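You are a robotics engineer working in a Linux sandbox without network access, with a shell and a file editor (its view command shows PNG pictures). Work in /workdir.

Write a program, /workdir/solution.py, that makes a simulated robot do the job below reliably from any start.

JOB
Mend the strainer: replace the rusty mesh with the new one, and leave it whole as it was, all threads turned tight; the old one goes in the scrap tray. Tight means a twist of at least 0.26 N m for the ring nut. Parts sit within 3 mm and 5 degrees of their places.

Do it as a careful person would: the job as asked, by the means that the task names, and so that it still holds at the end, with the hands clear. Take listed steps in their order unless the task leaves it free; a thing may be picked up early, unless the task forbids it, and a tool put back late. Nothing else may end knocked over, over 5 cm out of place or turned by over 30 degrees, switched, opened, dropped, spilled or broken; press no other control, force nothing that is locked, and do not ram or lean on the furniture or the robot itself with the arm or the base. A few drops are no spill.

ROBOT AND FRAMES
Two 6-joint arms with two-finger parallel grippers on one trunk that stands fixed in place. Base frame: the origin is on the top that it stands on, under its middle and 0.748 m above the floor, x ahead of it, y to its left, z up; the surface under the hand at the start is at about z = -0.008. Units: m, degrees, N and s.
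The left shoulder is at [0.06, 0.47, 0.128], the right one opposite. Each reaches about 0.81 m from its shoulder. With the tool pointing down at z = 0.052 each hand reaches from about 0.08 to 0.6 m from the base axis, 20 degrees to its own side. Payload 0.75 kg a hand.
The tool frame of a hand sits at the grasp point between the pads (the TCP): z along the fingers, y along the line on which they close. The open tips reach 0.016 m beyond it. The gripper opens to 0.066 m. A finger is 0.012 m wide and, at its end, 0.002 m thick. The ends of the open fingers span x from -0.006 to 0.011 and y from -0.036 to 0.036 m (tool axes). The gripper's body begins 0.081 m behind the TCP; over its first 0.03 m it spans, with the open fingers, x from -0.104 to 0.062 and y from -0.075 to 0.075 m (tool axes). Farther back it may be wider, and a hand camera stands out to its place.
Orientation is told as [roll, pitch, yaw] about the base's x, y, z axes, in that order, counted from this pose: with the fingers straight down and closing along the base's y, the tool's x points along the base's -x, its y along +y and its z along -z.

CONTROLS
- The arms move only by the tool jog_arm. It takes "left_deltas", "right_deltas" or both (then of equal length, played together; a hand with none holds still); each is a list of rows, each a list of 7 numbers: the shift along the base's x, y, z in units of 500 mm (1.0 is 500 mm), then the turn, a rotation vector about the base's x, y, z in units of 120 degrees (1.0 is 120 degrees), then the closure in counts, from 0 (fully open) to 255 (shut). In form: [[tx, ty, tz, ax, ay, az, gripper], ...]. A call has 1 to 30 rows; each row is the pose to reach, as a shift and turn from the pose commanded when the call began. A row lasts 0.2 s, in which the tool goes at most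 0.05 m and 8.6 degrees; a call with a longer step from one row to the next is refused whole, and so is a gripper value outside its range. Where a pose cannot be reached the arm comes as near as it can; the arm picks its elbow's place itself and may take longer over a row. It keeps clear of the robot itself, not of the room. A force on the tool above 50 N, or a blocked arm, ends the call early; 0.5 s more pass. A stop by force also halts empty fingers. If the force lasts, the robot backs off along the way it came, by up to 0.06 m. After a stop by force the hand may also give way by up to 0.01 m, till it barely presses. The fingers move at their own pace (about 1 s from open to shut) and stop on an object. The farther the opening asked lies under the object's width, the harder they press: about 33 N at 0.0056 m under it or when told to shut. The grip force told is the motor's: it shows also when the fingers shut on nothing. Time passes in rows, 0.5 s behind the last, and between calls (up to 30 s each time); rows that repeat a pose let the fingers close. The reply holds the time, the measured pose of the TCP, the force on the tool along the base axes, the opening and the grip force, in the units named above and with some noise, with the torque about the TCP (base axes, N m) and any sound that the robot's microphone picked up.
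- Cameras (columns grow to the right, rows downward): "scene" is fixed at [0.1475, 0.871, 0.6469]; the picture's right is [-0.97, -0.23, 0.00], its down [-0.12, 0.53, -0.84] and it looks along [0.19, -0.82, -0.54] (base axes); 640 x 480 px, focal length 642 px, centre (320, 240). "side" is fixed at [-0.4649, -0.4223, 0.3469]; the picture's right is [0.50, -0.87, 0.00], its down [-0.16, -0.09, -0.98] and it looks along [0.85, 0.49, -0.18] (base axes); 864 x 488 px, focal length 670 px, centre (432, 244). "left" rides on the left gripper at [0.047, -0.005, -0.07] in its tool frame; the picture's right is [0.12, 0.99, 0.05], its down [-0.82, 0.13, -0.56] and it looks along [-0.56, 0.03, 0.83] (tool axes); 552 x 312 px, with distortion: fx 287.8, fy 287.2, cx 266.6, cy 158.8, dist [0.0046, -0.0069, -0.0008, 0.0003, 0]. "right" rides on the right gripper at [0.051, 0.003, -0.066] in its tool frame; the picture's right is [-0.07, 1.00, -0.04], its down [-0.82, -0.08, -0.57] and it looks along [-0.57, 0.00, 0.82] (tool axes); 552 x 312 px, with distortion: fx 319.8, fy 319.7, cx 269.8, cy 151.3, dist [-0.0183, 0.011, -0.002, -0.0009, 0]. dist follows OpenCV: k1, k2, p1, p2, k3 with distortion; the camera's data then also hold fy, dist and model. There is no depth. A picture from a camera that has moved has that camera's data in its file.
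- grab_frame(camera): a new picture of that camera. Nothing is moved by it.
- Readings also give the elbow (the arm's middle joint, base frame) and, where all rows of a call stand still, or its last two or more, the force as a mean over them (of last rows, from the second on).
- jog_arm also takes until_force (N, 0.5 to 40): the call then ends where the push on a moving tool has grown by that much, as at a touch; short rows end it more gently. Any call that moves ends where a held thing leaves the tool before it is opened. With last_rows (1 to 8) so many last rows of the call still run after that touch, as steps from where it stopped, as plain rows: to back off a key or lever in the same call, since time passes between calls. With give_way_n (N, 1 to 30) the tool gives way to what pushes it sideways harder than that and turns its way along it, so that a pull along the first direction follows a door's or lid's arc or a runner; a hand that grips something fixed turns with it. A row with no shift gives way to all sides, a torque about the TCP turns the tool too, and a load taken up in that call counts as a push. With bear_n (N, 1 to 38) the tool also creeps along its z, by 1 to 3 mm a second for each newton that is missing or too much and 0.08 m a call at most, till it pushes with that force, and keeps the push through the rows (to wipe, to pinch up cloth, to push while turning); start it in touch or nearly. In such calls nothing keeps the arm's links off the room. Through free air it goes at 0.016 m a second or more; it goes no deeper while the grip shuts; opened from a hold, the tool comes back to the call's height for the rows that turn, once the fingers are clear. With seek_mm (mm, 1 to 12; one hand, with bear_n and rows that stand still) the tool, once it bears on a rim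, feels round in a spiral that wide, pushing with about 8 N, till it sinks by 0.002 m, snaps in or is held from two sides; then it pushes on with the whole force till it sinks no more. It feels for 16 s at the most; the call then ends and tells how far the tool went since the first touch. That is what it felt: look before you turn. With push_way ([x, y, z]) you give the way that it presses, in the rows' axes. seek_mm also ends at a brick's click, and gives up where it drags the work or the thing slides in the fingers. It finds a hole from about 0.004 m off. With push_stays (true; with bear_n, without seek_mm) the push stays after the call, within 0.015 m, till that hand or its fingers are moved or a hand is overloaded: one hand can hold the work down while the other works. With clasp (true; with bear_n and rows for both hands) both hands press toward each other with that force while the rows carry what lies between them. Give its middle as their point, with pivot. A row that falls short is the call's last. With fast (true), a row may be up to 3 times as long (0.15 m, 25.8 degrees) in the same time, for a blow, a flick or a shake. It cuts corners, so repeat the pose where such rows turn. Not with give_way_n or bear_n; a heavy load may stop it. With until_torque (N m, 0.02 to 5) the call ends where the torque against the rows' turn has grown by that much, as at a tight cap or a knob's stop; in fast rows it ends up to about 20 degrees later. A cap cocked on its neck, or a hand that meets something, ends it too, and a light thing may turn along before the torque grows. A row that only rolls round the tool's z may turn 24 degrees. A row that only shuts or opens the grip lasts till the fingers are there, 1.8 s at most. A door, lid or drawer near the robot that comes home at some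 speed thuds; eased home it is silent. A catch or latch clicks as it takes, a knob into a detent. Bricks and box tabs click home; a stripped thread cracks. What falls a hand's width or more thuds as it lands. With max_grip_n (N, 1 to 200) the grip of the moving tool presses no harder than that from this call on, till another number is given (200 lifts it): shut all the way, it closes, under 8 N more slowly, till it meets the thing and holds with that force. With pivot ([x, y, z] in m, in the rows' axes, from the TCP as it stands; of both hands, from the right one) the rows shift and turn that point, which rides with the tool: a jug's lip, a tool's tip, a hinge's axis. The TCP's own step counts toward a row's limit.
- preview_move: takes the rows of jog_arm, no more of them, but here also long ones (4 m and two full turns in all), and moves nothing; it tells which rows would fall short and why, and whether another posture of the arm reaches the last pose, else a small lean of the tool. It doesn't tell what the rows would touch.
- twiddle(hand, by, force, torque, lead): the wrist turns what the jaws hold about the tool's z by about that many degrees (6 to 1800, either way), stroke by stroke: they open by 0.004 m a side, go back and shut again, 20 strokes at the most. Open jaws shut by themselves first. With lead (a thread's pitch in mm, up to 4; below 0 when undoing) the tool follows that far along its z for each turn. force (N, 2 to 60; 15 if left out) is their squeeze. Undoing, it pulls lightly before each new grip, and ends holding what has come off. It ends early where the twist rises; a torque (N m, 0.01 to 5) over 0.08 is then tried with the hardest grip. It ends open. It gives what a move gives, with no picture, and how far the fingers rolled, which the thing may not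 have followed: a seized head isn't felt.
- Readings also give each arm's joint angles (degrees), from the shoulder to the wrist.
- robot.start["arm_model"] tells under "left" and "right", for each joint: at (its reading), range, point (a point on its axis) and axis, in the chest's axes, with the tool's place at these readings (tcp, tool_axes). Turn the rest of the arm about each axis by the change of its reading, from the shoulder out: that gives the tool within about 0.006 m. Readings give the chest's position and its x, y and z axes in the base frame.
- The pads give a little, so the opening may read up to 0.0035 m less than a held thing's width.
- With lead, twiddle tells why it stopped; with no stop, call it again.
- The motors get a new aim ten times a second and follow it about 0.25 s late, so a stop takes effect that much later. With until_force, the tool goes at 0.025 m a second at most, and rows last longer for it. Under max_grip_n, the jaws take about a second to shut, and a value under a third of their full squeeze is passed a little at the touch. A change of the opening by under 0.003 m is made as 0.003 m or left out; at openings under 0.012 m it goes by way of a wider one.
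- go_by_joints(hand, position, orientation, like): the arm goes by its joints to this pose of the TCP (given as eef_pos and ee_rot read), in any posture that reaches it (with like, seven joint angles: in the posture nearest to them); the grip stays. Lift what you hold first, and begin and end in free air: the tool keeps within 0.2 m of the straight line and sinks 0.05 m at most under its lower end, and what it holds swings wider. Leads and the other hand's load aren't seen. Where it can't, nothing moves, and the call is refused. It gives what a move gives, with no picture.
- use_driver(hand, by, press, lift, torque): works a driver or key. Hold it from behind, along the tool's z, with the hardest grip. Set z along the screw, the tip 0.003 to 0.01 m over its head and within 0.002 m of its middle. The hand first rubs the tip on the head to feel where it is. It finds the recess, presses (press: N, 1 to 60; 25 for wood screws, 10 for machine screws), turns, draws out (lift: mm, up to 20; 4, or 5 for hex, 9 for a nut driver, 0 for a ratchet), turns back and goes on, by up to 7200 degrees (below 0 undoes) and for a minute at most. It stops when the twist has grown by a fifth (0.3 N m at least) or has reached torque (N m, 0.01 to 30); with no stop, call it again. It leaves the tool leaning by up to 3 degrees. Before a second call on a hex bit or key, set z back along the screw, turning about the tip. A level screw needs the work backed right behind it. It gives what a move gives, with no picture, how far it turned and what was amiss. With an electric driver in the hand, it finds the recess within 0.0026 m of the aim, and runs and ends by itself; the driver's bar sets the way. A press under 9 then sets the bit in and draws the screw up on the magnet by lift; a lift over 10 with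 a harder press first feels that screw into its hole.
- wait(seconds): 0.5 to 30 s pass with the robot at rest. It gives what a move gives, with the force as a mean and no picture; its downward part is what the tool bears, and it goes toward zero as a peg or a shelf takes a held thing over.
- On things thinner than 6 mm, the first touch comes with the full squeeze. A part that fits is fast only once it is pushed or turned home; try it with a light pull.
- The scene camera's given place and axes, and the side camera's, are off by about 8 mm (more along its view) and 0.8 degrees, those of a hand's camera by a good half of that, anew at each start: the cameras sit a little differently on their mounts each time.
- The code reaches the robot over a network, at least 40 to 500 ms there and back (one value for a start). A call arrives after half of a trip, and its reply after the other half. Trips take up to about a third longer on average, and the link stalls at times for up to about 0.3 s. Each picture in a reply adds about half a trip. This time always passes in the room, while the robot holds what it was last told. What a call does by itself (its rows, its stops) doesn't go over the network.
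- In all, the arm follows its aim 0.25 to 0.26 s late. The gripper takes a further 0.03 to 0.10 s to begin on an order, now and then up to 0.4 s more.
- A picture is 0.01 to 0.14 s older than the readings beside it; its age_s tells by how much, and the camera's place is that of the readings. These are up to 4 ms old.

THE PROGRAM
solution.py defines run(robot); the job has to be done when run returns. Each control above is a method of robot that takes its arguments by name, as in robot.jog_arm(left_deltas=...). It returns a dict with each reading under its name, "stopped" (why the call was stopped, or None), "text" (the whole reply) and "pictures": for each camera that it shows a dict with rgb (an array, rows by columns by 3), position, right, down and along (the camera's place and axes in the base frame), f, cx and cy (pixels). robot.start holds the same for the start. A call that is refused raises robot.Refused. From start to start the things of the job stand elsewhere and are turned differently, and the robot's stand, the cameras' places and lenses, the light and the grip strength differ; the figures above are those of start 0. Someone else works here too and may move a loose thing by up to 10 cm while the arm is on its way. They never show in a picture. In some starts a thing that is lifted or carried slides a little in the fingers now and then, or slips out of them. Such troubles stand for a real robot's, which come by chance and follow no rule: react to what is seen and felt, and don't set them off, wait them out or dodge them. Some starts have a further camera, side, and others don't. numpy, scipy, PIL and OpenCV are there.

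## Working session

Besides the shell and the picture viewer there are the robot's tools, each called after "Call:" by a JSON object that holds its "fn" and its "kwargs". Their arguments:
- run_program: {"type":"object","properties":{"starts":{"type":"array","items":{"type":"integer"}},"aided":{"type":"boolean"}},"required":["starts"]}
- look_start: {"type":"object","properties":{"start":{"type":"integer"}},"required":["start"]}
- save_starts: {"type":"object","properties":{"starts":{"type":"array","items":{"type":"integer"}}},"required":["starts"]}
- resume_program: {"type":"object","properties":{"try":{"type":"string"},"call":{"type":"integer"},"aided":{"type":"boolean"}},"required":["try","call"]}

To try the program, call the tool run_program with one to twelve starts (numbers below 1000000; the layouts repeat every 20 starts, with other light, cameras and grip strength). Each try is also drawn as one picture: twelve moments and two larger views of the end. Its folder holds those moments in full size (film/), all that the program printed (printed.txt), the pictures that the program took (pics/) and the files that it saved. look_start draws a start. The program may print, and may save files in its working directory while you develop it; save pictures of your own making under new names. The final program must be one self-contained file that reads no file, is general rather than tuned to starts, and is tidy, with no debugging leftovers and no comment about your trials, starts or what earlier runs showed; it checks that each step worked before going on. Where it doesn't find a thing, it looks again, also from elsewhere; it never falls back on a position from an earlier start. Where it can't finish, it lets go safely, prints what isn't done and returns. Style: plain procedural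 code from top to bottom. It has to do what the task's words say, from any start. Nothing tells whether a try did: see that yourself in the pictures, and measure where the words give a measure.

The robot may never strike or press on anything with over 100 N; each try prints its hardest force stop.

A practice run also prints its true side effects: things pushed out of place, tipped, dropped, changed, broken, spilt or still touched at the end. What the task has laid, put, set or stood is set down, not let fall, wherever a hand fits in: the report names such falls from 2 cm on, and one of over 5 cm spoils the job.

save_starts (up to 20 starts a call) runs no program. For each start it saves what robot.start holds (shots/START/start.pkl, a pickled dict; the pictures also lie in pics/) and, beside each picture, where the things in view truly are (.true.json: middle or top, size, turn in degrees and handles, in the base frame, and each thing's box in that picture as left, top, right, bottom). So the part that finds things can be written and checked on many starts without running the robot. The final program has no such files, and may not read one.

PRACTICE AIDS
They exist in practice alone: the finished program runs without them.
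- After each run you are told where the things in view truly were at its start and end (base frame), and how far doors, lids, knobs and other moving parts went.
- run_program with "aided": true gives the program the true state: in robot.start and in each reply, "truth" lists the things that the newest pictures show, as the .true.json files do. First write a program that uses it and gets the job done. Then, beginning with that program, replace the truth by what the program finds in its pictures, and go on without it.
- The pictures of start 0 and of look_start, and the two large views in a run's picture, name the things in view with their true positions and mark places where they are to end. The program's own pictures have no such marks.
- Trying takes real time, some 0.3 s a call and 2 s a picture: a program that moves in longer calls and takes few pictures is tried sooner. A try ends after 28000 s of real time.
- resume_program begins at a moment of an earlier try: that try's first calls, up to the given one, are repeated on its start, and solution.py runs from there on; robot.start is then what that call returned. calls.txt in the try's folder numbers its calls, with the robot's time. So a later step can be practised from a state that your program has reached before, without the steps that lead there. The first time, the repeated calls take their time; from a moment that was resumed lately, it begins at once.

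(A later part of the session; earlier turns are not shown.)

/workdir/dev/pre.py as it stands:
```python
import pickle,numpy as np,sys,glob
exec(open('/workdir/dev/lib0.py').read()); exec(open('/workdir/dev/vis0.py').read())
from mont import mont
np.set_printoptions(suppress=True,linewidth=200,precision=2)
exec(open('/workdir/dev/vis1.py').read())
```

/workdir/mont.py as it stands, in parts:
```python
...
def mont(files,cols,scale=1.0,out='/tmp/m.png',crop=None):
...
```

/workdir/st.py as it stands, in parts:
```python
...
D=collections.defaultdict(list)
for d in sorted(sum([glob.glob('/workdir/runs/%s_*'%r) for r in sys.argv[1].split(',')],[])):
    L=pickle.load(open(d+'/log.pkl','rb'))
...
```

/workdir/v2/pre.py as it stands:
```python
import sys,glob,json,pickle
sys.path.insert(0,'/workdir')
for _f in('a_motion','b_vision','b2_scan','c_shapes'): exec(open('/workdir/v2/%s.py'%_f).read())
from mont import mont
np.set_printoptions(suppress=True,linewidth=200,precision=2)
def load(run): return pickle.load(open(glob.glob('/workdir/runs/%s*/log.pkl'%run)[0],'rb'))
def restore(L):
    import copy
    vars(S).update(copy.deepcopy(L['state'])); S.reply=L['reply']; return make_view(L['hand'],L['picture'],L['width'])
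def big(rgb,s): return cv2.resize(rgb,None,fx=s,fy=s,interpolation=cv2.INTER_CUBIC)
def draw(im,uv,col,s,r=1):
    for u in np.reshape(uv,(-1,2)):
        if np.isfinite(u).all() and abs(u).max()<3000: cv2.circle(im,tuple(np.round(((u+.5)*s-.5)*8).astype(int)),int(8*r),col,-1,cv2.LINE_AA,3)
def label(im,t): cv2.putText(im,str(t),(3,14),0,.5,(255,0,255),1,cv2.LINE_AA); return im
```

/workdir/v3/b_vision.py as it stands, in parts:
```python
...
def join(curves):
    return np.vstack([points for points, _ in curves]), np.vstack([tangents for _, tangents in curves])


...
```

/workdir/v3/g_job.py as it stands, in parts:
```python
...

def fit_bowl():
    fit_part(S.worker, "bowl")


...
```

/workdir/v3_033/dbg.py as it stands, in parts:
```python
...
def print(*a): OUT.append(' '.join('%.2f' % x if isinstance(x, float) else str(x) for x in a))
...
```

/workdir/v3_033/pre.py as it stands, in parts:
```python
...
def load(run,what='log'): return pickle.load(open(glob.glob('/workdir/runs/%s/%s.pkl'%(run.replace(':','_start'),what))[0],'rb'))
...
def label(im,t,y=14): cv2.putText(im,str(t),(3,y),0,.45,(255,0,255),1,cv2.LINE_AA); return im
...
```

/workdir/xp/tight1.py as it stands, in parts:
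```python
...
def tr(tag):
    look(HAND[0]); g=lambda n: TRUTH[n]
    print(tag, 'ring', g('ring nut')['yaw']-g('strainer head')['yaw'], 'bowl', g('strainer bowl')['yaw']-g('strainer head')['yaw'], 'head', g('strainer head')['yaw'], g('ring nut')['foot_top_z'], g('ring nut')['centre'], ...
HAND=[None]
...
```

```bash
cd /workdir && cat > /tmp/a.py <<'E'
exec(open('/workdir/v3/pre.py').read())
np.set_printoptions(precision=2)
for d in sorted(glob.glob('/workdir/runs/03[34]_*')):
    M=[m for m in pickle.load(open(d+'/moves.pkl','rb')) if m['by'].startswith('screw')]
    if not M: continue
    palm=None; out=[]; n=0
    for i,m in enumerate(M):
        if 'straddle/feel' in m['by']: palm=m['p'][2]; pf=m['F'][2]
        if m['tw']>.19 and 'grip_ring' not in m['by'] and 'straddle' not in m['by'] or out:
            b=m['by'].split('/')[1]
            if b=='grip_ring':
                if out and out[-1]!='||': out.append('||')
            elif b!='leave_ring': out.append('%s%.1f/%.0f/%.2f/%.1f'%(b[0],m['p'][2]-palm,m['F'][2],m['tw'],abs(m['q1'][5]-m['q0'][5])))
    print(d.split('/')[-1],'pf %.0f'%pf,' '.join(out[:45]))
E
python3 /tmp/a.py
```

```text
033_start0 pf 10 t2.9/15/0.27/1.2 b2.9/18/0.20/0.3 t2.6/24/0.28/0.9 b2.6/19/0.26/0.2 t2.6/16/0.31/1.1 n2.6/16/0.27/0.3 b2.6/23/0.23/0.1 t2.6/22/0.38/1.0 n2.6/24/0.33/0.2 t1.4/26/0.43/0.8 n1.4/21/0.37/0.3 || b2.9/6/0.05/0.0 b2.9/13/0.08/0.0 t2.9/14/0.31/0.0 n2.9/13/0.31/0.2 b2.9/18/0.31/0.1 t2.9/15/0.46/0.8 n2.9/16/0.44/0.3
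033_start1 pf 5 t1.9/8/0.28/3.7 b1.8/16/0.19/0.2 t1.8/17/0.30/1.1 t1.8/18/0.34/0.9 n1.8/18/0.31/0.2 b1.7/25/0.34/0.2 b1.7/22/0.34/0.2 t1.6/20/0.41/0.9 n1.6/20/0.33/0.2 || b2.9/8/-0.04/0.1 b2.8/12/-0.01/0.1 b2.8/14/-0.05/0.0 t2.8/17/0.26/0.1 t2.7/15/0.44/0.6 n2.7/14/0.35/0.5 b2.7/18/0.35/0.2 t2.7/19/0.52/0.5 n2.6/19/0.46/0.2
033_start13 pf 9 t3.0/8/0.26/3.7 b2.9/21/0.16/0.1 b2.9/18/0.18/0.0 t2.9/15/0.29/1.1 b2.9/16/0.25/0.2 b2.9/24/0.19/0.1 b2.9/19/0.23/0.1 t2.9/15/0.30/1.2 b2.8/25/0.16/0.2 b2.8/21/0.13/0.0 t2.8/19/0.39/0.7 n2.8/17/0.32/0.2 b2.8/21/0.34/0.2 t2.8/27/0.40/1.0 n2.8/28/0.37/0.3 t2.6/24/0.46/0.9 n2.6/22/0.45/0.2
033_start17 pf 5 t2.2/13/0.29/3.6 b1.8/19/0.12/0.6 t1.8/14/0.28/1.0 b1.1/17/0.17/0.5 t1.0/16/0.37/0.8 n1.0/16/0.27/0.1 || b3.9/7/-0.01/0.2 b3.5/14/-0.04/0.1 t3.5/14/0.24/0.1 b3.1/16/0.14/0.1 t2.7/13/0.29/1.2 b2.5/17/0.16/0.7 t1.2/18/0.10/1.7 || b2.8/2/0.01/0.0 b2.7/14/0.01/0.0 b2.7/10/0.00/0.0 b2.6/7/0.01/0.1 b2.4/18/-0.05/0.1 t2.4/9/0.26/0.1 b0.8/19/0.03/1.2 t0.5/15/0.17/0.4 || b2.9/10/-0.01/0.0 b2.7/12/-0.01/0.1 t2.6/6/0.28/0.1 b2.2/16/0.11/0.9 t0.3/15/0.13/1.3 || b3.2/1/0.03/0.0 b2.9/12/-0.03/0.2 b2.9/11/0.05/0.0 b2.9/14/0.00/0.0 t2.9/11/0.30/0.2 b2.2/14/0.08/0.9 b2.1/18/0.10/0.0 t1.8/14/0.32/0.8 n1.8/16/0.26/0.2 t0.7/18/0.14/1.8 || b2.9/1/0.04/0.1 b2.8/9/0.06/0.0 b2.4/15/-0.01/0.1 t2.3/13/0.25/0.2
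033_start19 pf 12 t3.0/9/0.22/3.6 b3.0/21/0.18/0.3 b3.0/19/0.13/0.0 t3.2/20/0.27/0.8 t3.2/16/0.27/1.5 b3.2/17/0.29/0.1 b3.2/20/0.32/0.4 t3.2/20/0.35/1.0 n3.2/20/0.31/0.1 t3.2/22/0.44/0.8 n3.2/23/0.35/0.4 t3.2/28/0.49/0.9 n3.2/28/0.49/0.2
033_start2 pf 13 t2.2/9/0.23/3.3 b2.2/18/0.25/0.4 t2.2/16/0.29/1.1 t2.1/19/0.34/1.5 n2.1/20/0.28/0.0 t2.1/24/0.38/1.2 n2.1/26/0.33/0.2 t2.1/20/0.43/1.0 n2.1/18/0.41/0.2 b2.0/25/0.41/0.1 t2.0/22/0.54/0.8 n2.0/23/0.49/0.3
033_start3 pf 9 t2.4/18/0.21/1.1 t2.6/21/0.28/1.3 t2.5/21/0.32/1.4 n2.5/20/0.29/0.2 t2.5/17/0.38/0.9 n2.5/16/0.36/0.2 b2.5/24/0.31/0.1 t2.5/24/0.46/1.1 n2.5/24/0.38/0.2 t2.4/30/0.47/0.9 n2.4/30/0.43/0.2
033_start32 pf 11 t1.7/14/0.20/3.6 t1.7/9/0.25/1.6 b1.4/22/-0.01/0.6 t1.1/14/0.21/0.8 || b3.6/3/0.02/0.0 b3.6/14/0.01/0.0 b3.6/9/-0.00/0.1 t3.6/6/0.31/2.4 n3.6/6/0.27/0.2 b3.3/15/0.27/0.3 t3.2/14/0.36/0.8 n3.2/15/0.30/0.3 b3.0/17/0.29/0.3 t2.9/14/0.38/1.3 n2.9/16/0.33/0.3 b2.0/21/0.22/0.7 t1.7/18/0.35/0.7 n1.7/19/0.29/0.2 b0.3/21/0.10/0.7 t0.1/26/0.44/0.4 n0.1/26/0.32/0.2 || b3.8/1/0.20/0.0 b3.4/14/0.19/0.1 b3.4/7/0.10/0.0 b3.4/8/0.11/0.0 b3.1/20/0.22/0.0 b3.1/16/0.14/0.0 t3.1/15/0.48/0.2 n3.1/14/0.39/0.2
033_start4 pf 10 t2.3/11/0.25/3.8 b2.2/18/0.20/0.2 t2.2/17/0.30/1.1 t2.1/18/0.38/0.9 n2.1/20/0.32/0.2 t1.9/20/0.44/1.2 n1.7/21/0.33/0.3 t1.4/17/0.40/1.2 n1.3/17/0.39/0.3 || b2.9/8/0.05/0.2 b2.8/15/0.14/0.0 t2.6/10/0.41/0.3 n2.5/13/0.37/0.1 b2.3/13/0.33/0.2 b2.2/18/0.35/0.1 t2.1/19/0.57/0.8 n2.1/18/0.51/0.2
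033_start9 pf 13 t2.6/10/0.24/4.0 b2.5/20/0.20/0.2 b2.5/18/0.20/0.1 t2.5/18/0.27/0.9 t2.5/17/0.32/1.1 n2.5/16/0.28/0.2 b2.6/24/0.31/0.3 b2.6/18/0.27/0.0 t2.6/18/0.35/1.0 n2.6/18/0.34/0.2 b2.5/25/0.30/0.3 t2.5/21/0.46/0.6 n2.5/21/0.38/0.3 b2.2/24/0.40/0.4 t2.1/23/0.52/0.7 n2.1/24/0.46/0.2
034_start10013 pf 12 t1.9/8/0.23/3.5 b1.1/20/0.09/0.4 t1.0/14/0.26/0.7 || b2.9/3/0.02/0.0 b2.9/6/0.01/0.0 t2.9/7/0.32/2.6 n2.9/9/0.26/0.3 b2.2/19/0.22/0.6 t2.2/14/0.39/0.2 n2.2/14/0.33/0.2 b1.9/17/0.23/0.4 t1.7/17/0.39/0.6 n1.6/18/0.40/0.2 b0.7/19/0.32/0.7 t0.2/19/0.45/0.7 n0.3/22/0.44/0.2 || b3.4/4/-0.02/0.0 b3.4/9/-0.08/0.1 b3.3/17/-0.08/0.3 t3.1/11/0.09/0.5 b2.4/16/-0.11/1.0 t2.3/10/0.06/0.4 b1.5/19/-0.12/0.8 b1.5/14/-0.03/0.0 t1.3/13/0.19/0.5 || b2.8/1/0.01/0.0 b2.8/11/-0.00/0.0 b2.7/16/0.02/0.0 t2.5/12/0.09/1.1 t1.5/16/0.04/1.7 || b3.3/4/-0.03/0.0 b3.3/10/-0.03/0.0 b3.2/13/0.01/0.2 t3.0/10/0.08/0.9 b2.9/14/0.01/0.3 t2.4/13/-0.00/1.2 t2.0/14/0.08/1.1 t1.5/16/0.20/1.1 || b3.6/10/-0.05/0.2 b3.6/8/-0.03/0.0
034_start1005 pf 12 t2.7/6/0.37/3.1 n2.7/7/0.34/0.2 b2.6/15/0.36/0.3 t2.5/16/0.43/0.7 n2.6/19/0.41/0.2 t2.4/15/0.56/1.0 n2.4/18/0.51/0.1
034_start2006 pf 7 t2.3/7/0.23/3.8 b2.2/19/0.25/0.2 t2.2/15/0.33/1.0 n2.1/15/0.31/0.2 b2.1/22/0.32/0.1 b2.1/19/0.16/0.1 t2.1/17/0.37/0.8 n2.1/15/0.32/0.1 b2.1/22/0.31/0.2 t2.0/27/0.41/1.0 n2.0/26/0.38/0.2 t2.0/22/0.45/1.0 n2.0/19/0.39/0.2 b2.0/27/0.50/0.1 t2.0/27/0.57/1.1 n1.9/27/0.47/0.3
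034_start3007 pf 7 t1.6/11/0.28/3.6 b1.6/16/0.21/0.6 t1.6/20/0.39/0.9 n1.5/20/0.34/0.2 || b3.5/0/0.00/0.0 b3.5/15/0.01/0.2 b3.5/3/0.02/0.0 b3.5/10/-0.02/0.0 b3.4/18/-0.05/0.0 b3.4/16/0.04/0.0 t3.4/15/0.26/0.1 t3.4/14/0.36/1.1 n3.4/14/0.33/0.2 b3.4/16/0.21/0.1 t3.4/18/0.45/0.9 n3.4/19/0.39/0.3 t3.4/20/0.51/1.0 n3.4/21/0.48/0.3
034_start4008 pf 6 t2.7/7/0.20/3.5 b2.3/23/0.13/0.8 b2.4/20/0.17/0.0 t2.4/17/0.20/0.9 t2.4/11/0.18/1.5 b2.2/21/0.13/0.5 t1.9/22/0.20/0.9 t1.4/17/0.27/1.6 || b3.7/7/-0.03/0.1 t3.7/3/0.28/3.0 b3.6/7/0.24/0.1 b3.7/18/0.26/0.1 t3.6/22/0.22/1.3 b3.6/22/0.20/0.2 t3.6/18/0.05/2.4 t3.6/13/0.09/3.4 t3.6/15/0.07/4.4 t3.6/5/0.01/3.6 t3.5/12/0.94/0.8 n3.5/13/0.91/0.1
034_start6011 pf 10 t2.6/8/0.21/3.3 b1.5/20/-0.03/1.0 b1.4/15/-0.05/0.1 t1.1/12/0.04/0.8 || b3.6/5/0.02/0.0 t3.6/3/0.25/2.9 b3.1/18/0.17/0.3 t3.1/14/0.31/1.0 b3.0/17/0.24/0.2 t1.6/18/0.28/1.2 t0.3/18/0.24/1.7 || b3.5/10/0.05/0.1 t3.3/6/0.41/2.4 n3.3/7/0.35/0.2 b3.2/13/0.29/0.1 b3.0/20/0.22/0.3 t3.0/18/0.45/0.5 n2.9/19/0.37/0.2 t2.9/17/0.54/1.4 n2.9/18/0.46/0.2
034_start7014 pf 10 t2.0/7/0.23/4.0 b1.9/19/0.18/0.1 t1.9/19/0.22/1.2 t1.9/17/0.30/1.4 n1.8/18/0.24/0.2 b1.8/23/0.20/0.2 t1.8/20/0.38/0.6 n1.8/20/0.34/0.1 b1.7/24/0.32/0.1 t1.4/19/0.36/1.1 n1.3/21/0.30/0.2 || b3.6/0/0.03/0.0 b3.5/14/0.02/0.1 b3.5/12/0.02/0.0 b3.5/9/-0.01/0.0 b3.5/13/0.03/0.0 t3.5/12/0.32/0.1 n3.5/12/0.30/0.1 b3.5/13/0.28/0.1 b3.3/19/0.30/0.0 t3.3/17/0.42/0.7 n3.3/16/0.44/0.2
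034_start8015 pf 10 t1.6/14/0.22/1.3 b1.6/12/0.18/0.1 b1.6/21/0.14/0.2 t1.6/19/0.26/1.3 t1.6/18/0.28/1.4 b1.4/30/0.21/0.2 b1.4/12/0.16/0.1 b1.5/30/0.21/0.1 b1.5/26/0.16/0.0 t1.6/22/0.34/1.2 n1.6/21/0.29/0.2 b1.5/24/0.17/0.0 t1.5/23/0.35/1.0 n1.5/25/0.32/0.1 || b2.7/1/0.02/0.0 b2.6/15/0.02/0.1 b2.7/7/-0.02/0.0 b2.6/14/-0.04/0.1 t2.6/12/0.36/0.2 n2.6/7/0.26/0.1 b2.6/22/0.27/0.1 b2.6/17/0.25/0.1 t2.6/16/0.39/0.5 n2.6/16/0.39/0.2 t2.5/16/0.44/1.3 n2.5/18/0.42/0.2
034_start9002 pf 13 t3.4/19/0.22/1.5 t3.4/20/0.25/1.3 t3.4/21/0.25/1.9 b3.4/20/0.16/0.0 b3.4/21/0.28/0.0 b3.2/31/0.23/0.0 b3.2/29/0.22/0.0 b3.2/26/0.20/0.0 t3.1/26/0.29/1.1 t3.1/23/0.33/1.1 n3.1/18/0.29/0.1 b3.0/35/0.23/0.1 b3.0/31/0.28/0.3 t3.0/25/0.26/1.2 || b3.5/3/-0.03/0.0 b3.5/12/-0.05/0.1 b3.5/9/-0.01/0.2 b3.5/11/-0.03/0.0 b3.5/19/0.05/0.0 b3.4/14/-0.03/0.1 t3.4/14/0.28/0.0 t3.4/12/0.08/2.5 b3.4/21/0.04/0.2 b3.4/16/0.07/0.0 t3.3/16/0.08/1.4 t3.3/13/0.05/1.1 b3.1/16/0.03/0.8 t3.1/16/0.05/1.0 t3.1/17/0.04/1.9 t3.1/17/0.04/1.3 t3.1/18/0.07/1.4 t3.0/17/0.05/1.3 t3.0/18/0.36/0.7 n3.0/18/0.37/0.1 t3.0/18/0.69/0.0 n3.0/18/0.67/0.1
```

```bash
cd /workdir && cat > rr.py <<'E'
exec(open('/workdir/v3/pre.py').read())
for r in sys.argv[1:]:
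    L=load(r); M=load(r,'moves'); print('==',r)
    tot=0; prev=0; last=None
    for j,l in enumerate(L):
        for m in M[prev:l['move']]:
            if m['w']<60 and m['w']>50 and 'grip_ring' not in m['by']: tot+=(m['q1'][5]-m['q0'][5])
        prev=l['move']
        T={t['name']:t for t in l['truth'] or []}
        if 'ring nut' in T and 'strainer head' in T:
            x=(round(tot),T['ring nut']['yaw']-T['strainer head']['yaw'],T['strainer bowl']['yaw']-T['strainer head']['yaw'] if 'strainer bowl' in T else None,round(1000*(T['ring nut']['centre'][2]-T['strainer head']['centre'][2])))
            if ('screw' in l['tag'] or 'lift_off' in l['tag']) and (last is None or x[0]!=last[0] or abs(x[1]-last[1])>3): print('L%d'%j,x,end=' '); last=x
    for m in M[prev:]:
        if m['w']<60 and m['w']>50 and 'grip_ring' not in m['by']: tot+=(m['q1'][5]-m['q0'][5])
    print('end',round(tot))
E
python3 rr.py 034:4008 034:9002 034:1005 033:0 034:2006 033:2; cat > /tmp/a.py <<'E'
exec(open('/workdir/v3/pre.py').read())
for r in ('034:4008','034:9002','034:2006'):
    M=[m for m in load(r,'moves') if m['by'].startswith('screw') and 'grip_ring' not in m['by']]
    print(r,*['%.1f:%.2f/w%.1f'%(m['q1'][5],m['tw'],m['w']) for m in M[-55:] if 'bear' not in m['by']])
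E
python3 /tmp/a.py
```

```text
== 034:4008
L9 (0, 0.0, 0.0, 26) L17 (-299, -63.0, 0.0, 28) L19 (-598, 233.0, 0.0, 30) L21 (-898, 172.0, 0.0, 31) L23 (-1197, 111.0, 0.0, 32) L29 (-1496, 50.0, 0.0, 32) L36 (-1496, 61.0, 9.0, -21) L94 (-1496, 47.0, 0.0, 32) L101 (-1192, 106.0, 0.0, 31) L103 (-887, 164.0, 0.0, 29) L105 (-582, 222.0, 0.0, 27) L107 (-410, 56.0, 0.0, 26) end -391
== 034:9002
L9 (0, 0.0, 0.0, 27) L16 (-299, -64.0, 0.0, 28) L18 (-598, 233.0, 0.0, 30) L20 (-897, 171.0, 0.0, 32) L22 (-1197, 109.0, 0.0, 33) L28 (-1496, 49.0, 0.0, 33) L35 (-1496, 124.0, 74.0, -20) L89 (-1496, 50.0, 2.0, 33) L96 (-1192, 105.0, 1.0, 31) L98 (-887, 164.0, 2.0, 29) L101 (-583, 219.0, 1.0, 28) L103 (-416, 53.0, 1.0, 27) end -403
== 034:1005
L11 (0, 0.0, 0.0, 26) L18 (298, -62.0, 0.0, 28) L20 (598, 237.0, 0.0, 29) L22 (897, 174.0, 0.0, 31) L24 (1196, 112.0, 0.0, 32) L30 (1496, 51.0, 0.0, 32) L37 (1496, 18.0, -33.0, -21) L96 (1496, 25.0, -14.0, 32) L103 (1191, 81.0, -14.0, 30) L105 (888, 138.0, -14.0, 29) L107 (582, 193.0, -14.0, 27) end 399
== 033:0
L7 (0, 0.0, 0.0, 27) L14 (299, -61.0, 0.0, 28) L16 (599, 238.0, 0.0, 30) L18 (898, 177.0, 0.0, 32) L20 (1197, 116.0, 0.0, 33) L26 (1497, 56.0, 0.0, 33) L33 (1497, 15.0, -41.0, -20) L88 (1497, 147.0, 90.0, 33) L96 (1192, 203.0, 90.0, 31) L98 (887, 258.0, 90.0, 30) L100 (583, -47.0, 90.0, 28) L102 (319, 49.0, 89.0, 26) end 317
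== 034:2006
L11 (0, 0.0, 0.0, 27) L18 (298, -63.0, 0.0, 28) L20 (597, 236.0, 0.0, 30) L22 (897, 175.0, 0.0, 32) L24 (1196, 114.0, -1.0, 33) L30 (1495, 53.0, 0.0, 33) L37 (1495, 1.0, -53.0, -20) L99 (1495, 70.0, 13.0, 33) L106 (1190, 127.0, 13.0, 31) L108 (886, 184.0, 13.0, 29) L110 (582, 242.0, 13.0, 28) end 322
== 033:2
L7 (0, 0.0, 0.0, 27) L14 (-300, -61.0, 0.0, 28) L16 (-599, 239.0, 0.0, 30) L18 (-899, 177.0, 0.0, 32) L20 (-1199, 116.0, 1.0, 33) L26 (-1498, 56.0, 1.0, 33) L33 (-1498, 127.0, 73.0, -20) L92 (-1498, 60.0, 1.0, 33) L100 (-1194, 118.0, 1.0, 31) L102 (-890, 176.0, 1.0, 29) L104 (-620, 266.0, 1.0, 28) end -328
034:4008 -105.0:0.02/w54.7 -59.9:0.02/w54.7 -15.3:0.02/w54.7 29.9:0.04/w54.5 74.8:0.02/w54.6 119.7:0.01/w54.5 155.5:0.02/w54.5 155.8:-0.01/w54.5 155.8:0.01/w65.5 -105.1:-0.03/w54.9 -59.9:0.01/w54.9 -55.9:0.01/w54.9 -51.7:-0.00/w54.9 -47.7:0.06/w54.9 -43.6:0.04/w54.9 -39.4:0.04/w54.9 -35.6:0.04/w54.9 -31.4:0.04/w54.9 -27.8:0.02/w54.9 -23.8:0.07/w54.9 -19.6:-0.00/w54.9 -15.9:0.03/w54.9 -12.0:0.08/w54.9 -7.8:0.08/w54.9 -3.5:0.02/w54.9 -0.0:0.06/w54.9 4.4:0.02/w54.9 8.2:0.13/w54.9 12.0:0.14/w54.7 15.4:0.20/w54.7 17.2:0.20/w54.7 18.7:0.18/w54.7 20.2:0.20/w54.5 21.8:0.27/w54.3 22.0:-0.01/w54.3 22.0:-0.03/w65.9 -146.7:0.28/w54.5 -145.1:0.22/w54.5 -142.6:0.05/w54.5 -139.2:0.09/w54.5 -134.8:0.07/w54.5 -131.2:0.01/w54.5 -130.4:0.94/w54.5 -130.2:0.91/w54.5 -130.2:0.05/w54.5 -130.2:0.01/w65.9
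034:9002 -39.4:0.04/w54.4 -35.2:0.08/w54.4 -31.5:0.04/w54.4 -27.3:0.02/w54.4 -23.1:0.06/w54.4 -19.2:0.06/w54.4 -15.2:0.06/w54.4 -11.6:0.03/w54.4 -7.3:0.04/w54.4 -3.3:0.01/w54.4 0.6:0.03/w54.4 4.2:0.12/w54.4 8.2:0.19/w54.4 9.4:0.18/w54.4 10.9:0.22/w54.4 12.2:0.25/w54.4 14.1:0.25/w54.4 15.3:0.29/w54.0 16.4:0.33/w54.0 16.5:0.29/w54.0 18.1:0.26/w54.0 18.1:0.02/w54.0 18.1:0.01/w65.9 -149.4:0.28/w55.8 -146.9:0.08/w55.8 -145.3:0.08/w55.8 -144.1:0.05/w55.8 -142.4:0.05/w55.8 -140.4:0.04/w55.8 -139.1:0.04/w55.8 -137.7:0.07/w55.8 -136.4:0.05/w55.8 -135.7:0.36/w55.8 -135.6:0.37/w55.8 -135.6:0.69/w55.8 -135.5:0.67/w55.8 -135.5:0.07/w55.8 -135.6:0.01/w65.9
034:2006 44.1:0.03/w54.2 40.1:0.03/w54.2 36.1:0.07/w54.2 32.3:0.03/w54.2 28.2:0.01/w54.2 24.0:0.05/w54.2 20.0:0.06/w54.2 16.2:0.08/w54.2 12.0:0.04/w54.2 8.3:0.07/w54.2 4.0:0.07/w54.2 0.0:0.00/w54.2 -4.0:0.02/w54.2 -7.9:0.04/w54.2 -11.9:0.03/w54.2 -16.0:0.03/w54.2 -19.8:0.07/w54.2 -23.9:0.07/w54.2 -27.9:0.05/w54.2 -31.8:0.04/w54.2 -36.0:0.05/w54.2 -39.8:0.07/w54.2 -43.9:0.05/w54.2 -47.4:0.07/w54.2 -52.1:0.04/w54.2 -56.0:0.06/w54.2 -59.7:0.05/w54.2 -63.8:0.07/w54.2 -67.9:0.03/w54.2 -71.7:0.01/w54.2 -75.7:0.01/w54.2 -79.8:0.04/w54.2 -83.9:0.05/w54.2 -87.7:0.00/w54.2 -91.8:0.08/w54.2 -95.8:0.12/w54.2 -99.3:0.14/w54.2 -103.1:0.23/w54.2 -104.3:0.33/w54.2 -104.5:0.31/w54.2 -105.5:0.37/w54.2 -105.6:0.32/w54.2 -106.8:0.41/w54.2 -107.0:0.38/w54.2 -108.0:0.45/w54.2 -108.2:0.39/w54.2 -109.4:0.57/w54.2 -109.7:0.47/w54.2 -109.8:-0.01/w54.2 -109.6:-0.02/w65.9
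```

```bash
cd /workdir && ls -lt xp | head -20; ls runs | sed 's/_start/ /' | awk '{a[$1]=a[$1]" "$2} END {for (k in a) print k":"a[k]}' | sort | tr '\n' ';'; cat > /tmp/a.py <<'E'
exec(open('/workdir/v3/pre.py').read())
for d in sorted(glob.glob('/workdir/runs/03[34]_*')):
    M=[m for m in pickle.load(open(d+'/moves.pkl','rb')) if 'unscrew' in m['by'] and 'turn_ring' in m['by']]
    print(d.split('/')[-1],*['%.1f:%.2f'%(abs(m['q1'][5]-M[0]['q0'][5]),m['tw']) for m in M[:6]])
E
python3 /tmp/a.py
```

```text
total 24
-rw-r--r-- 1 agent agent 1099 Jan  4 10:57 tight2.py
-rw-r--r-- 1 agent agent 1403 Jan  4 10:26 tight1.py
-rw-r--r-- 1 agent agent  749 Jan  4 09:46 prev.py
-rw-r--r-- 1 agent agent  853 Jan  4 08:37 fine.py
-rw-r--r-- 1 agent agent  708 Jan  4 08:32 noise.py
-rw-r--r-- 1 agent agent 1623 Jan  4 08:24 kon.py
003: 0;004: 0;005: 0;006: 0;007: 0;008: 0;009: 0 1 2;010: 0 1 2;011: 0 3 4;012: 0;013: 0;014: 0;015: 0;016: 0;017: 0;018: 0;019: 0;020: 0;021: 41 42 43 46 48 49 52 53 54 55 56 59;022: 0 14 3;023: 0 11 14 3 6;024: 0;025: 0 4;026: 1 2 3 4 5 6 7 8;027: 12 2 5 6 8 9;028: 12;029: 10 11 13 14 15 2 32 9;030: 10;031: 10;032: 13 16 17 18 19 2 32 9;033: 0 1 13 17 19 2 3 32 4 9;034: 10013 1005 2006 3007 4008 5010 6011 7014 8015 9002;033_start0 4.3:-0.36 11.2:-0.05 17.3:-0.07 23.3:-0.14 83.0:-0.06 143.2:-0.02
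033_start1 4.5:-0.33 11.6:-0.07 17.8:-0.06 23.5:-0.13 83.3:-0.09 143.4:-0.05
033_start13 4.7:-0.33 11.7:-0.09 18.1:-0.05 24.0:-0.07 83.9:-0.03 143.5:-0.03
033_start17 3.2:-0.51 9.4:-0.45 17.0:-0.11 22.6:-0.15 82.5:-0.07 142.6:-0.08
033_start19 5.5:-0.06 11.6:-0.05 17.6:-0.04 23.5:-0.05 83.5:-0.07 143.6:-0.01
033_start2 5.5:-0.07 11.3:-0.06 17.3:-0.06 23.5:-0.06 83.2:-0.03 143.0:-0.07
033_start3 4.6:-0.28 11.5:-0.06 17.6:-0.07 23.3:-0.12 83.4:-0.03 143.0:-0.05
033_start32 4.3:-0.36 11.1:-0.10 17.5:-0.07 23.3:-0.15 83.3:-0.06 143.1:-0.06
033_start4 4.3:-0.17 9.4:-0.40 15.2:-0.40 22.4:-0.13 82.0:-0.07 141.7:-0.09
033_start9 4.7:-0.34 11.4:-0.11 17.7:-0.08 23.4:-0.13 83.1:-0.06 143.3:-0.06
034_start10013 6.1:-0.10 12.2:-0.07 18.2:-0.07 24.5:-0.06 84.4:-0.02 143.7:-0.06
034_start1005 4.4:-0.37 11.8:-0.10 17.6:-0.06 23.3:-0.15 83.6:-0.03 143.0:-0.06
034_start2006 3.9:-0.46 11.6:-0.01 17.6:-0.08 23.2:-0.16 83.5:-0.06 143.0:-0.06
034_start3007 5.3:-0.09 11.5:-0.09 17.5:-0.07 23.4:-0.09 83.2:-0.03 143.3:-0.04
034_start4008 5.0:-0.30 11.6:-0.08 17.6:-0.06 23.3:-0.12 83.1:-0.05 143.4:-0.05
034_start5010
034_start6011 5.2:-0.08 11.1:-0.06 16.8:-0.11 22.8:-0.05 82.6:-0.06 142.5:-0.04
034_start7014 5.1:-0.10 11.3:-0.04 17.1:-0.08 23.3:-0.09 82.9:-0.03 143.2:-0.11
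034_start8015 5.1:-0.22 11.7:-0.07 17.7:-0.04 23.5:-0.03 84.0:-0.01 143.2:-0.02
034_start9002 4.1:-0.30 11.2:-0.07 17.5:-0.07 22.7:-0.15 82.8:-0.09 142.7:-0.04
```

```bash
cd /workdir && cat xp/tight1.py xp/tight2.py; tail -n 40 runs/030_*/out.txt | cut -c1-150; cat > /tmp/a.py <<'E'
exec(open('/workdir/v3/pre.py').read())
np.set_printoptions(precision=2)
G={}
for d in sorted(glob.glob('/workdir/runs/03[234]_*')):
    r=d.split('/')[-1].replace('_start',':')
    L=load(r); M=load(r,'moves')
    tot=0; prev=0; z0=None; rows={}
    for j,l in enumerate(L):
        for m in M[prev:l['move']]:
            if 50<m['w']<60 and m['by'].startswith('screw') and 'grip_ring' not in m['by']: tot+=(m['q1'][5]-m['q0'][5])
        prev=l['move']
        T={t['name']:t for t in l['truth'] or []}
        if all(n in T for n in ('ring nut','strainer bowl','drain knob')):
            zz=lambda n:np.mean([T[n]['centre'][2],*T[n]['foot_top_z']])*1000
            z=np.array([zz('ring nut'),(zz('strainer bowl')+zz('drain knob'))/2])
            if z0 is None: z0=z
            if l['tag'].startswith('screw'): rows[round(abs(tot)/304) if abs(tot)<1000 else 4 if abs(tot)<1120 else 5]=z-z0
    for m in M[prev:]:
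        if 50<m['w']<60 and 'grip_ring' not in m['by']: tot+=(m['q1'][5]-m['q0'][5])
    if rows:
        print(r,round(abs(tot)),*rows.values())
        for k,v in rows.items(): G.setdefault((abs(tot)>1130,k),[]).append(v)
for k,v in sorted(G.items()): print(k,len(v),np.mean(v,0))
E
python3 /tmp/a.py
```

```text
_screw = screw
def tr(tag):
    look(HAND[0]); g=lambda n: TRUTH[n]
    print(tag, 'ring', g('ring nut')['yaw']-g('strainer head')['yaw'], 'bowl', g('strainer bowl')['yaw']-g('strainer head')['yaw'], 'head', g('strainer head')['yaw'], g('ring nut')['foot_top_z'], g('ring nut')['centre'], g('strainer bowl')['foot_top_z'], g('strainer bowl')['centre'], g('drain knob')['foot_top_z'])
HAND=[None]
def screw(hand):
    HAND[0]=hand
    _screw(hand)
    tr('after')
    zs=[]
    for w in (66, 60):
        for a in (150, 75, 0, -75, -150):
            grip(hand, 66)
            glide(hand, np.r_[place(hand)[:2], floor(hand)+87], posture(yaw_of(tool_axes(hand))))
            roll(hand, a - wrist(hand))
            R = posture(yaw_of(tool_axes(hand)))
            sight_head(watch(hand), (3, 3, 1.5, 0.5, 0.5, 6))
            hover(hand, 81, R, 0.7)
            grip(hand, w)
            feel(hand, S.head[hand] + 70 * UP, R, 5, 1.5)
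            print('palm', w, a, place(hand) - S.head[hand], place(hand)[2], support(hand))
            zs.append(place(hand)[2])
    grip(hand, 66)
    tr('felt')
    grip_ring(hand, 150, zs[0] + 4.5)
    print('z', place(hand)[2]-zs[0])
    bear_down(hand, 7)
    for i in range(40):
        roll(hand, -3, 3); print(wrist(hand), twist(hand), support(hand), place(hand)[2]-zs[0], opening(hand))
        if twist(hand) > 0.35: break
    leave_ring(hand)
    tr('end')

def tr(tag):
    look(HAND[0]); g=lambda n: TRUTH[n]
    print(tag, 'ring', g('ring nut')['yaw']-g('strainer head')['yaw'], 'bowl', g('strainer bowl')['yaw']-g('strainer head')['yaw'], 'head', g('strainer head')['yaw'], g('ring nut')['centre'])
HAND=[None]
def screw(hand):
    HAND[0]=hand
    S.reply = S.robot.wait(seconds=0.5)
    S.aim = {h: forward(h, read_joints(h) + SAG)[:2] for h in HANDS}
    S.stack = stack_of("ring", "bowl", "knob")
    palm = straddle(hand)
    for h in (3.5, 4.5, 5.5, 6.5, 7.5):
        try: grip_ring(hand, 150, palm + h)
        except Trouble as t: print(t); continue
        print('z', h, place(hand)[2]-palm, opening(hand))
        bear_down(hand, 15)
        for i in range(6):
            roll(hand, -1, 1); print(wrist(hand), twist(hand), support(hand), place(hand)[2]-palm, opening(hand), lead(hand)[5])
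            if twist(hand) > 0.5: break
        for i in range(3):
            nudge(hand, rows=4); print('  rest', wrist(hand), twist(hand), support(hand), place(hand)[2]-palm, opening(hand), lead(hand)[5])
        leave_ring(hand)
        tr('end')
#8 screw left t 639.50 L 0 M 0
palm [ 0.6 -1.5 77.3]
tight 0.26 0.06 0.42 1.30 7.70
tight 0.27 0.06 0.40 0.80 19.50
tight 0.31 0.06 0.38 1.20 18.20
tight 0.33 0.06 0.36 1.20 17.20
tight 0.36 0.06 0.34 1.20 14.00
tight 0.62 0.06 0.32 1.00 14.50
after ring 72.00 bowl 13.00 head -96.00 [0.045, 0.064] [0.221, 0.073, 0.054] [0.048, 0.143] [0.221, 0.073, 0.096] [0.131, 0.147]
palm 66 150 [ 0.1 -0.  77.3] 75.80 5.40
palm 66 75 [ 0.3 -0.1 76.7] 75.60 6.30
palm 66 0 [ 0.  -1.1 77. ] 75.50 7.90
palm 66 -75 [-0.6 -0.6 76.4] 75.60 7.50
palm 66 -150 [ 0.3 -0.6 76.8] 75.70 14.30
palm 60 150 [ 1.5 -1.7 77. ] 75.60 11.60
palm 60 75 [ 1.3 -0.6 76.6] 75.50 13.00
palm 60 0 [ 0.4 -1.5 76.8] 75.40 8.40
palm 60 -75 [-0.1 -0.8 76.5] 75.60 8.60
palm 60 -150 [ 0.4 -0.3 77. ] 75.80 14.50
felt ring 72.00 bowl 13.00 head -96.00 [0.045, 0.064] [0.221, 0.073, 0.054] [0.048, 0.143] [0.222, 0.073, 0.096] [0.131, 0.147]
z 4.40
148.26 0.47 7.10 4.00 54.10
end ring 72.00 bowl 13.00 head -96.00 [0.045, 0.064] [0.221, 0.073, 0.054] [0.048, 0.143] [0.222, 0.073, 0.096] [0.131, 0.147]
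032:16 1194 [6. 0.] [4.33 0.  ] [2.33 0.  ] [1. 0.] [-0.67  0.  ]
032:18 1166 [6. 0.] [4. 0.] [2.67 0.  ] [0.67 0.  ]
033:0 1180 [6. 0.] [4.67 0.  ] [3. 0.] [1. 0.] [-0.33  0.  ]
033:1 1165 [6. 0.] [4.33 0.  ] [2.33 0.  ] [1. 0.] [-0.67  0.  ]
033:13 1171 [6. 0.] [4. 0.] [2.67 0.  ] [0.67 0.  ]
033:17 1190 [6. 0.] [4.33 0.  ] [2.33 0.  ] [1. 0.] [0. 0.] [-0.67  0.  ]
033:19 1170 [6. 0.] [4.67 0.  ] [2.67 0.  ] [1. 0.]
033:2 1170 [6. 0.] [4. 0.] [2.67 0.  ] [1. 0.]
033:3 1167 [6. 0.] [4.33 0.  ] [3. 0.] [1. 0.]
033:32 1180 [6. 0.] [4. 0.] [2.67 0.  ] [0.67 0.  ] [0. 0.] [-0.33  0.  ]
033:4 1167 [6. 0.] [4. 0.] [2.67 0.  ] [0.67 0.  ] [-0.33  0.  ] [-0.33  0.  ]
033:9 1169 [6. 0.] [4.33 0.  ] [2.33 0.  ] [1. 0.] [-0.67  0.  ]
034:10013 1508 [6. 0.] [4. 0.] [2.67 0.  ] [1. 0.] [0. 0.] [-0.33  0.  ]
034:1005 1096 [6. 0.] [4. 0.] [2.33 0.  ] [1. 0.]
034:2006 1172 [6. 0.] [4.67 0.  ] [2.67 0.  ] [1. 0.]
034:3007 1176 [6. 0.] [4.33 0.  ] [2.33 0.  ] [1. 0.] [-0.67  0.  ]
034:4008 1106 [6. 0.] [4.33 0.  ] [2.33 0.  ] [1. 0.] [0. 0.]
034:6011 1185 [6. 0.] [4.33 0.  ] [3. 0.] [1. 0.] [-0.67  0.  ]
034:7014 1169 [6. 0.] [4.67 0.  ] [2.67 0.  ] [1. 0.] [-0.33 -0.5 ]
034:8015 1175 [6. 0.] [4.33 0.  ] [2.33 0.  ] [1. 0.] [-0.67  0.  ]
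034:9002 1094 [6. 0.] [4. 0.] [2.67 0.  ] [1. 0.] [0. 0.]
(np.False_, 0) 3 [6. 0.]
(np.False_, 1) 3 [4.11 0.  ]
(np.False_, 2) 3 [2.44 0.  ]
(np.False_, 3) 3 [1. 0.]
(np.False_, 4) 2 [0. 0.]
(np.True_, 0) 18 [6. 0.]
(np.True_, 1) 18 [4.3 0. ]
(np.True_, 2) 18 [2.61 0.  ]
(np.True_, 3) 18 [0.93 0.  ]
(np.True_, 4) 4 [-0.08  0.  ]
(np.True_, 5) 12 [-0.53 -0.04]
```

```bash
cd /workdir && cat > /tmp/a.py <<'E'
exec(open('/workdir/v3/pre.py').read())
np.set_printoptions(precision=2)
A=[];B=[]
for d in sorted(glob.glob('/workdir/runs/03[234]_*')):
    r=d.split('/')[-1].replace('_start',':')
    L=load(r); b=[]; a=None; rel=[]
    for j,l in enumerate(L):
        T={t['name']:t for t in l['truth'] or []}
        if all(n in T for n in ('ring nut','strainer bowl')):
            dz=1000*(T['strainer bowl']['centre'][2]-T['ring nut']['centre'][2])
            if a is None: a=dz
            h=l['state']['held'][l['hand']]
            if h and h.name=='bowl' and T['ring nut']['centre'][2]>.075: b.append(dz)
            if l['tag'].startswith('screw') and 'strainer head' in T and 'drain knob' in T: rel.append([*(np.array(T['drain knob']['centre'][:2])-T['strainer head']['centre'][:2])*1000,*(np.array(T['strainer bowl']['centre'][:2])-T['strainer head']['centre'][:2])*1000,T['strainer bowl']['tilt'],T['ring nut']['tilt']])
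    A.append(a);B+=b
    o=open(d+'/out.txt').read().split('\n')
    M=load(r,'moves'); f=[m['F'][2] for m in M if m['by'].startswith('fit_bowl') and 'seat/feel' in m['by']]
    if rel: print(r,a,'%.2f'%np.mean(b),np.mean(rel,0),*[x for x in o if x.startswith(('gauge bowl','seat bowl','   !!'))],max(f))
print(np.mean(A),np.mean(B),len(B))
E
python3 /tmp/a.py
```

```text
Traceback (most recent call last):
  File "/tmp/a.py", line 18, in <module>
    if rel: print(r,a,'%.2f'%np.mean(b),np.mean(rel,0),*[x for x in o if x.startswith(('gauge bowl','seat bowl','   !!'))],max(f))
                                                                                                                           ~~~^^^
ValueError: max() iterable argument is empty
```

```bash
cd /workdir && sed -i 's/max(f))/max(f,default=0))/' /tmp/a.py && python3 /tmp/a.py | sed 's/0000000[0-9]*//; s/9999999[0-9]*//'
```

```text
032:16 41.0 41.83 [0.41 0.07 0.41 0.07 0.   0.  ] seat bowl [-0.3  0.7 49.3] gauge bowl 0.40 0.75 -0.01 1.09 0
032:18 41.0 41.25 [-0.85 -0.15 -0.85 -0.15  0.    0.  ] seat bowl [-0.1 -0.5 47.1] gauge bowl 0.43 0.50 -0.07 0.82 0
033:0 41.0 41.40 [-0.63 -0.75 -0.63 -0.75  0.    0.  ] seat bowl [ 0.6 -0.  49.5] gauge bowl 0.40 0.67 0.08 0.73 14.3
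033:1 40. 41.33 [ 1.   -0.59  1.   -0.59  0.    0.  ] seat bowl [ 0.6 -0.5 49.7] gauge bowl 0.44 1.00 0.13 1.71 14.4
033:13 41. 41.51 [-0.54 -0.46 -0.54 -0.46  0.    0.  ] seat bowl [-0.  -1.3 49.2] gauge bowl 0.41 0.83 0.15 0.50 16.9
033:17 41.0 41.50 [-0.47 -0.5  -0.47 -0.44  0.    0.  ] seat bowl [ 1.1  0.4 53.3] gauge bowl 0.40 0.75 -0.04 0.23 16.6
033:19 41.0 41.17 [0.   0.47 0.   0.47 0.   0.  ] seat bowl [ 0.2  0.7 49.6] gauge bowl 0.40 0.67 -0.03 0.74 15.2
033:2 41. 41.56 [ 0.14 -1.    0.14 -1.    0.    0.  ] seat bowl [ 0.   0.6 52.7] gauge bowl 0.43 1.00 -0.46 2.85 16.1
033:3 42.0 41.80 [-0.5  0.  -0.5  0.   0.   0. ] seat bowl [ 0.5 -1.2 49.2] gauge bowl 0.44 1.00 -0.16 0.39 14.8
033:32 40. 41.80 [-0.7  0.8 -0.7  0.8  0.   0. ] seat bowl [ 1.1 -0.8 51. ] gauge bowl 0.42 0.75 0.46 1.76 16.6
033:4 41.0 41.29 [-0.12 -0.47 -0.12 -0.47  0.    0.  ] seat bowl [ 1.4 -1.4 49.6] gauge bowl 0.44 1.00 -0.06 1.94 15.4
033:9 40. 41.12 [-0.87  0.   -0.87  0.    0.    0.  ] seat bowl [ 1.7 -0.7 49.8] gauge bowl 0.41 0.83 0.01 0.56 14.8
034:10013 41. 42.00 [ 0.62 -0.6   0.62 -0.6   0.    0.  ] seat bowl [ 0.9 -0.6 49.7] gauge bowl 0.42 0.75 0.19 1.69 19.6
034:1005 41.0 41.50 [-0.31  0.15 -0.31  0.15  0.    0.  ] seat bowl [ 0.9  0.1 49.5] gauge bowl 0.42 0.75 0.39 1.36 15.5
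034:2006 41. 41.75 [ 0.   -0.31  0.   -0.31  0.    0.  ] seat bowl [ 0.7  0.  53.6] gauge bowl 0.41 0.58 -0.21 0.21 18.3
034:3007 40. 41.50 [-0.75  0.   -0.75  0.    0.    0.  ] seat bowl [-0.6 -0.4 49.8] gauge bowl 0.39 1.00 -0.10 1.67 14.4
034:4008 41. 41.29 [0. 0. 0. 0. 0. 0.] seat bowl [ 1.3  1.  50.2] gauge bowl 0.42 0.92 0.56 1.64 16.1
034:6011 42.0 41.60 [-0.9 -0.8 -0.9 -0.8  0.   0. ] seat bowl [ 0.4  1.5 49.6] gauge bowl 0.41 0.75 -0.46 0.51 15.0
034:7014 41.0 41.17 [-1.  -0.2 -1.  -0.2  0.   0. ] seat bowl [ 0.4  1.2 51.1] gauge bowl 0.45 0.82 -0.59 2.68 15.5
034:8015 40. 41.18 [-1.22 -0.56 -1.11 -0.56  0.    0.  ] seat bowl [ 0.8  1.1 50. ] gauge bowl 0.42 0.83 -0.40 1.28 15.0
034:9002 41. 41.50 [-0.31  0.   -0.31  0.    0.    0.  ] seat bowl [ 0.5  0.3 51.2] gauge bowl 0.42 1.00 -0.25 0.79 17.4
41.107142857142854 41.46666666666667 165
```

```bash
cd /workdir && cat > tw.py <<'E'
exec(open('/workdir/v3/pre.py').read())
rows=[]
for d in sorted(sum([glob.glob('/workdir/runs/%s_*'%r) for r in sys.argv[1].split(',')],[])):
    M=pickle.load(open(d+'/moves.pkl','rb')); tot=0; P=[]
    for m in M:
        if 50<m['w']<60 and m['by'].startswith('screw') and 'grip_ring' not in m['by']:
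            tot+=(m['q1'][5]-m['q0'][5])
            if 'turn_ring' in m['by']: P.append((abs(tot),m['tw'],m['F'][2]))
    if P: rows.append((d.split('/')[-1].replace('_start',':'),np.array(P)))
ims=[]
for n,P in rows:
    im=np.full((150,560,3),255,np.uint8); X=lambda a:int((a-980)*2.5); Y=lambda t:int(135-t*200)
    for a in (1080,1145): cv2.line(im,(X(a),0),(X(a),150),(200,200,200))
    for t in (0,.26): cv2.line(im,(0,Y(t)),(560,Y(t)),(200,200,200))
    cv2.polylines(im,[np.array([[X(a),Y(f/60)] for a,t,f in P])],False,(120,200,120))
    cv2.polylines(im,[np.array([[X(a),Y(t)] for a,t,f in P])],False,(0,0,0),1,cv2.LINE_AA); im[:,-1]=0; im[-1]=0
    ims.append(label(im,n))
mont(ims,3)
E
python3 tw.py 029,032,033,034
```

```text
(no output)
```

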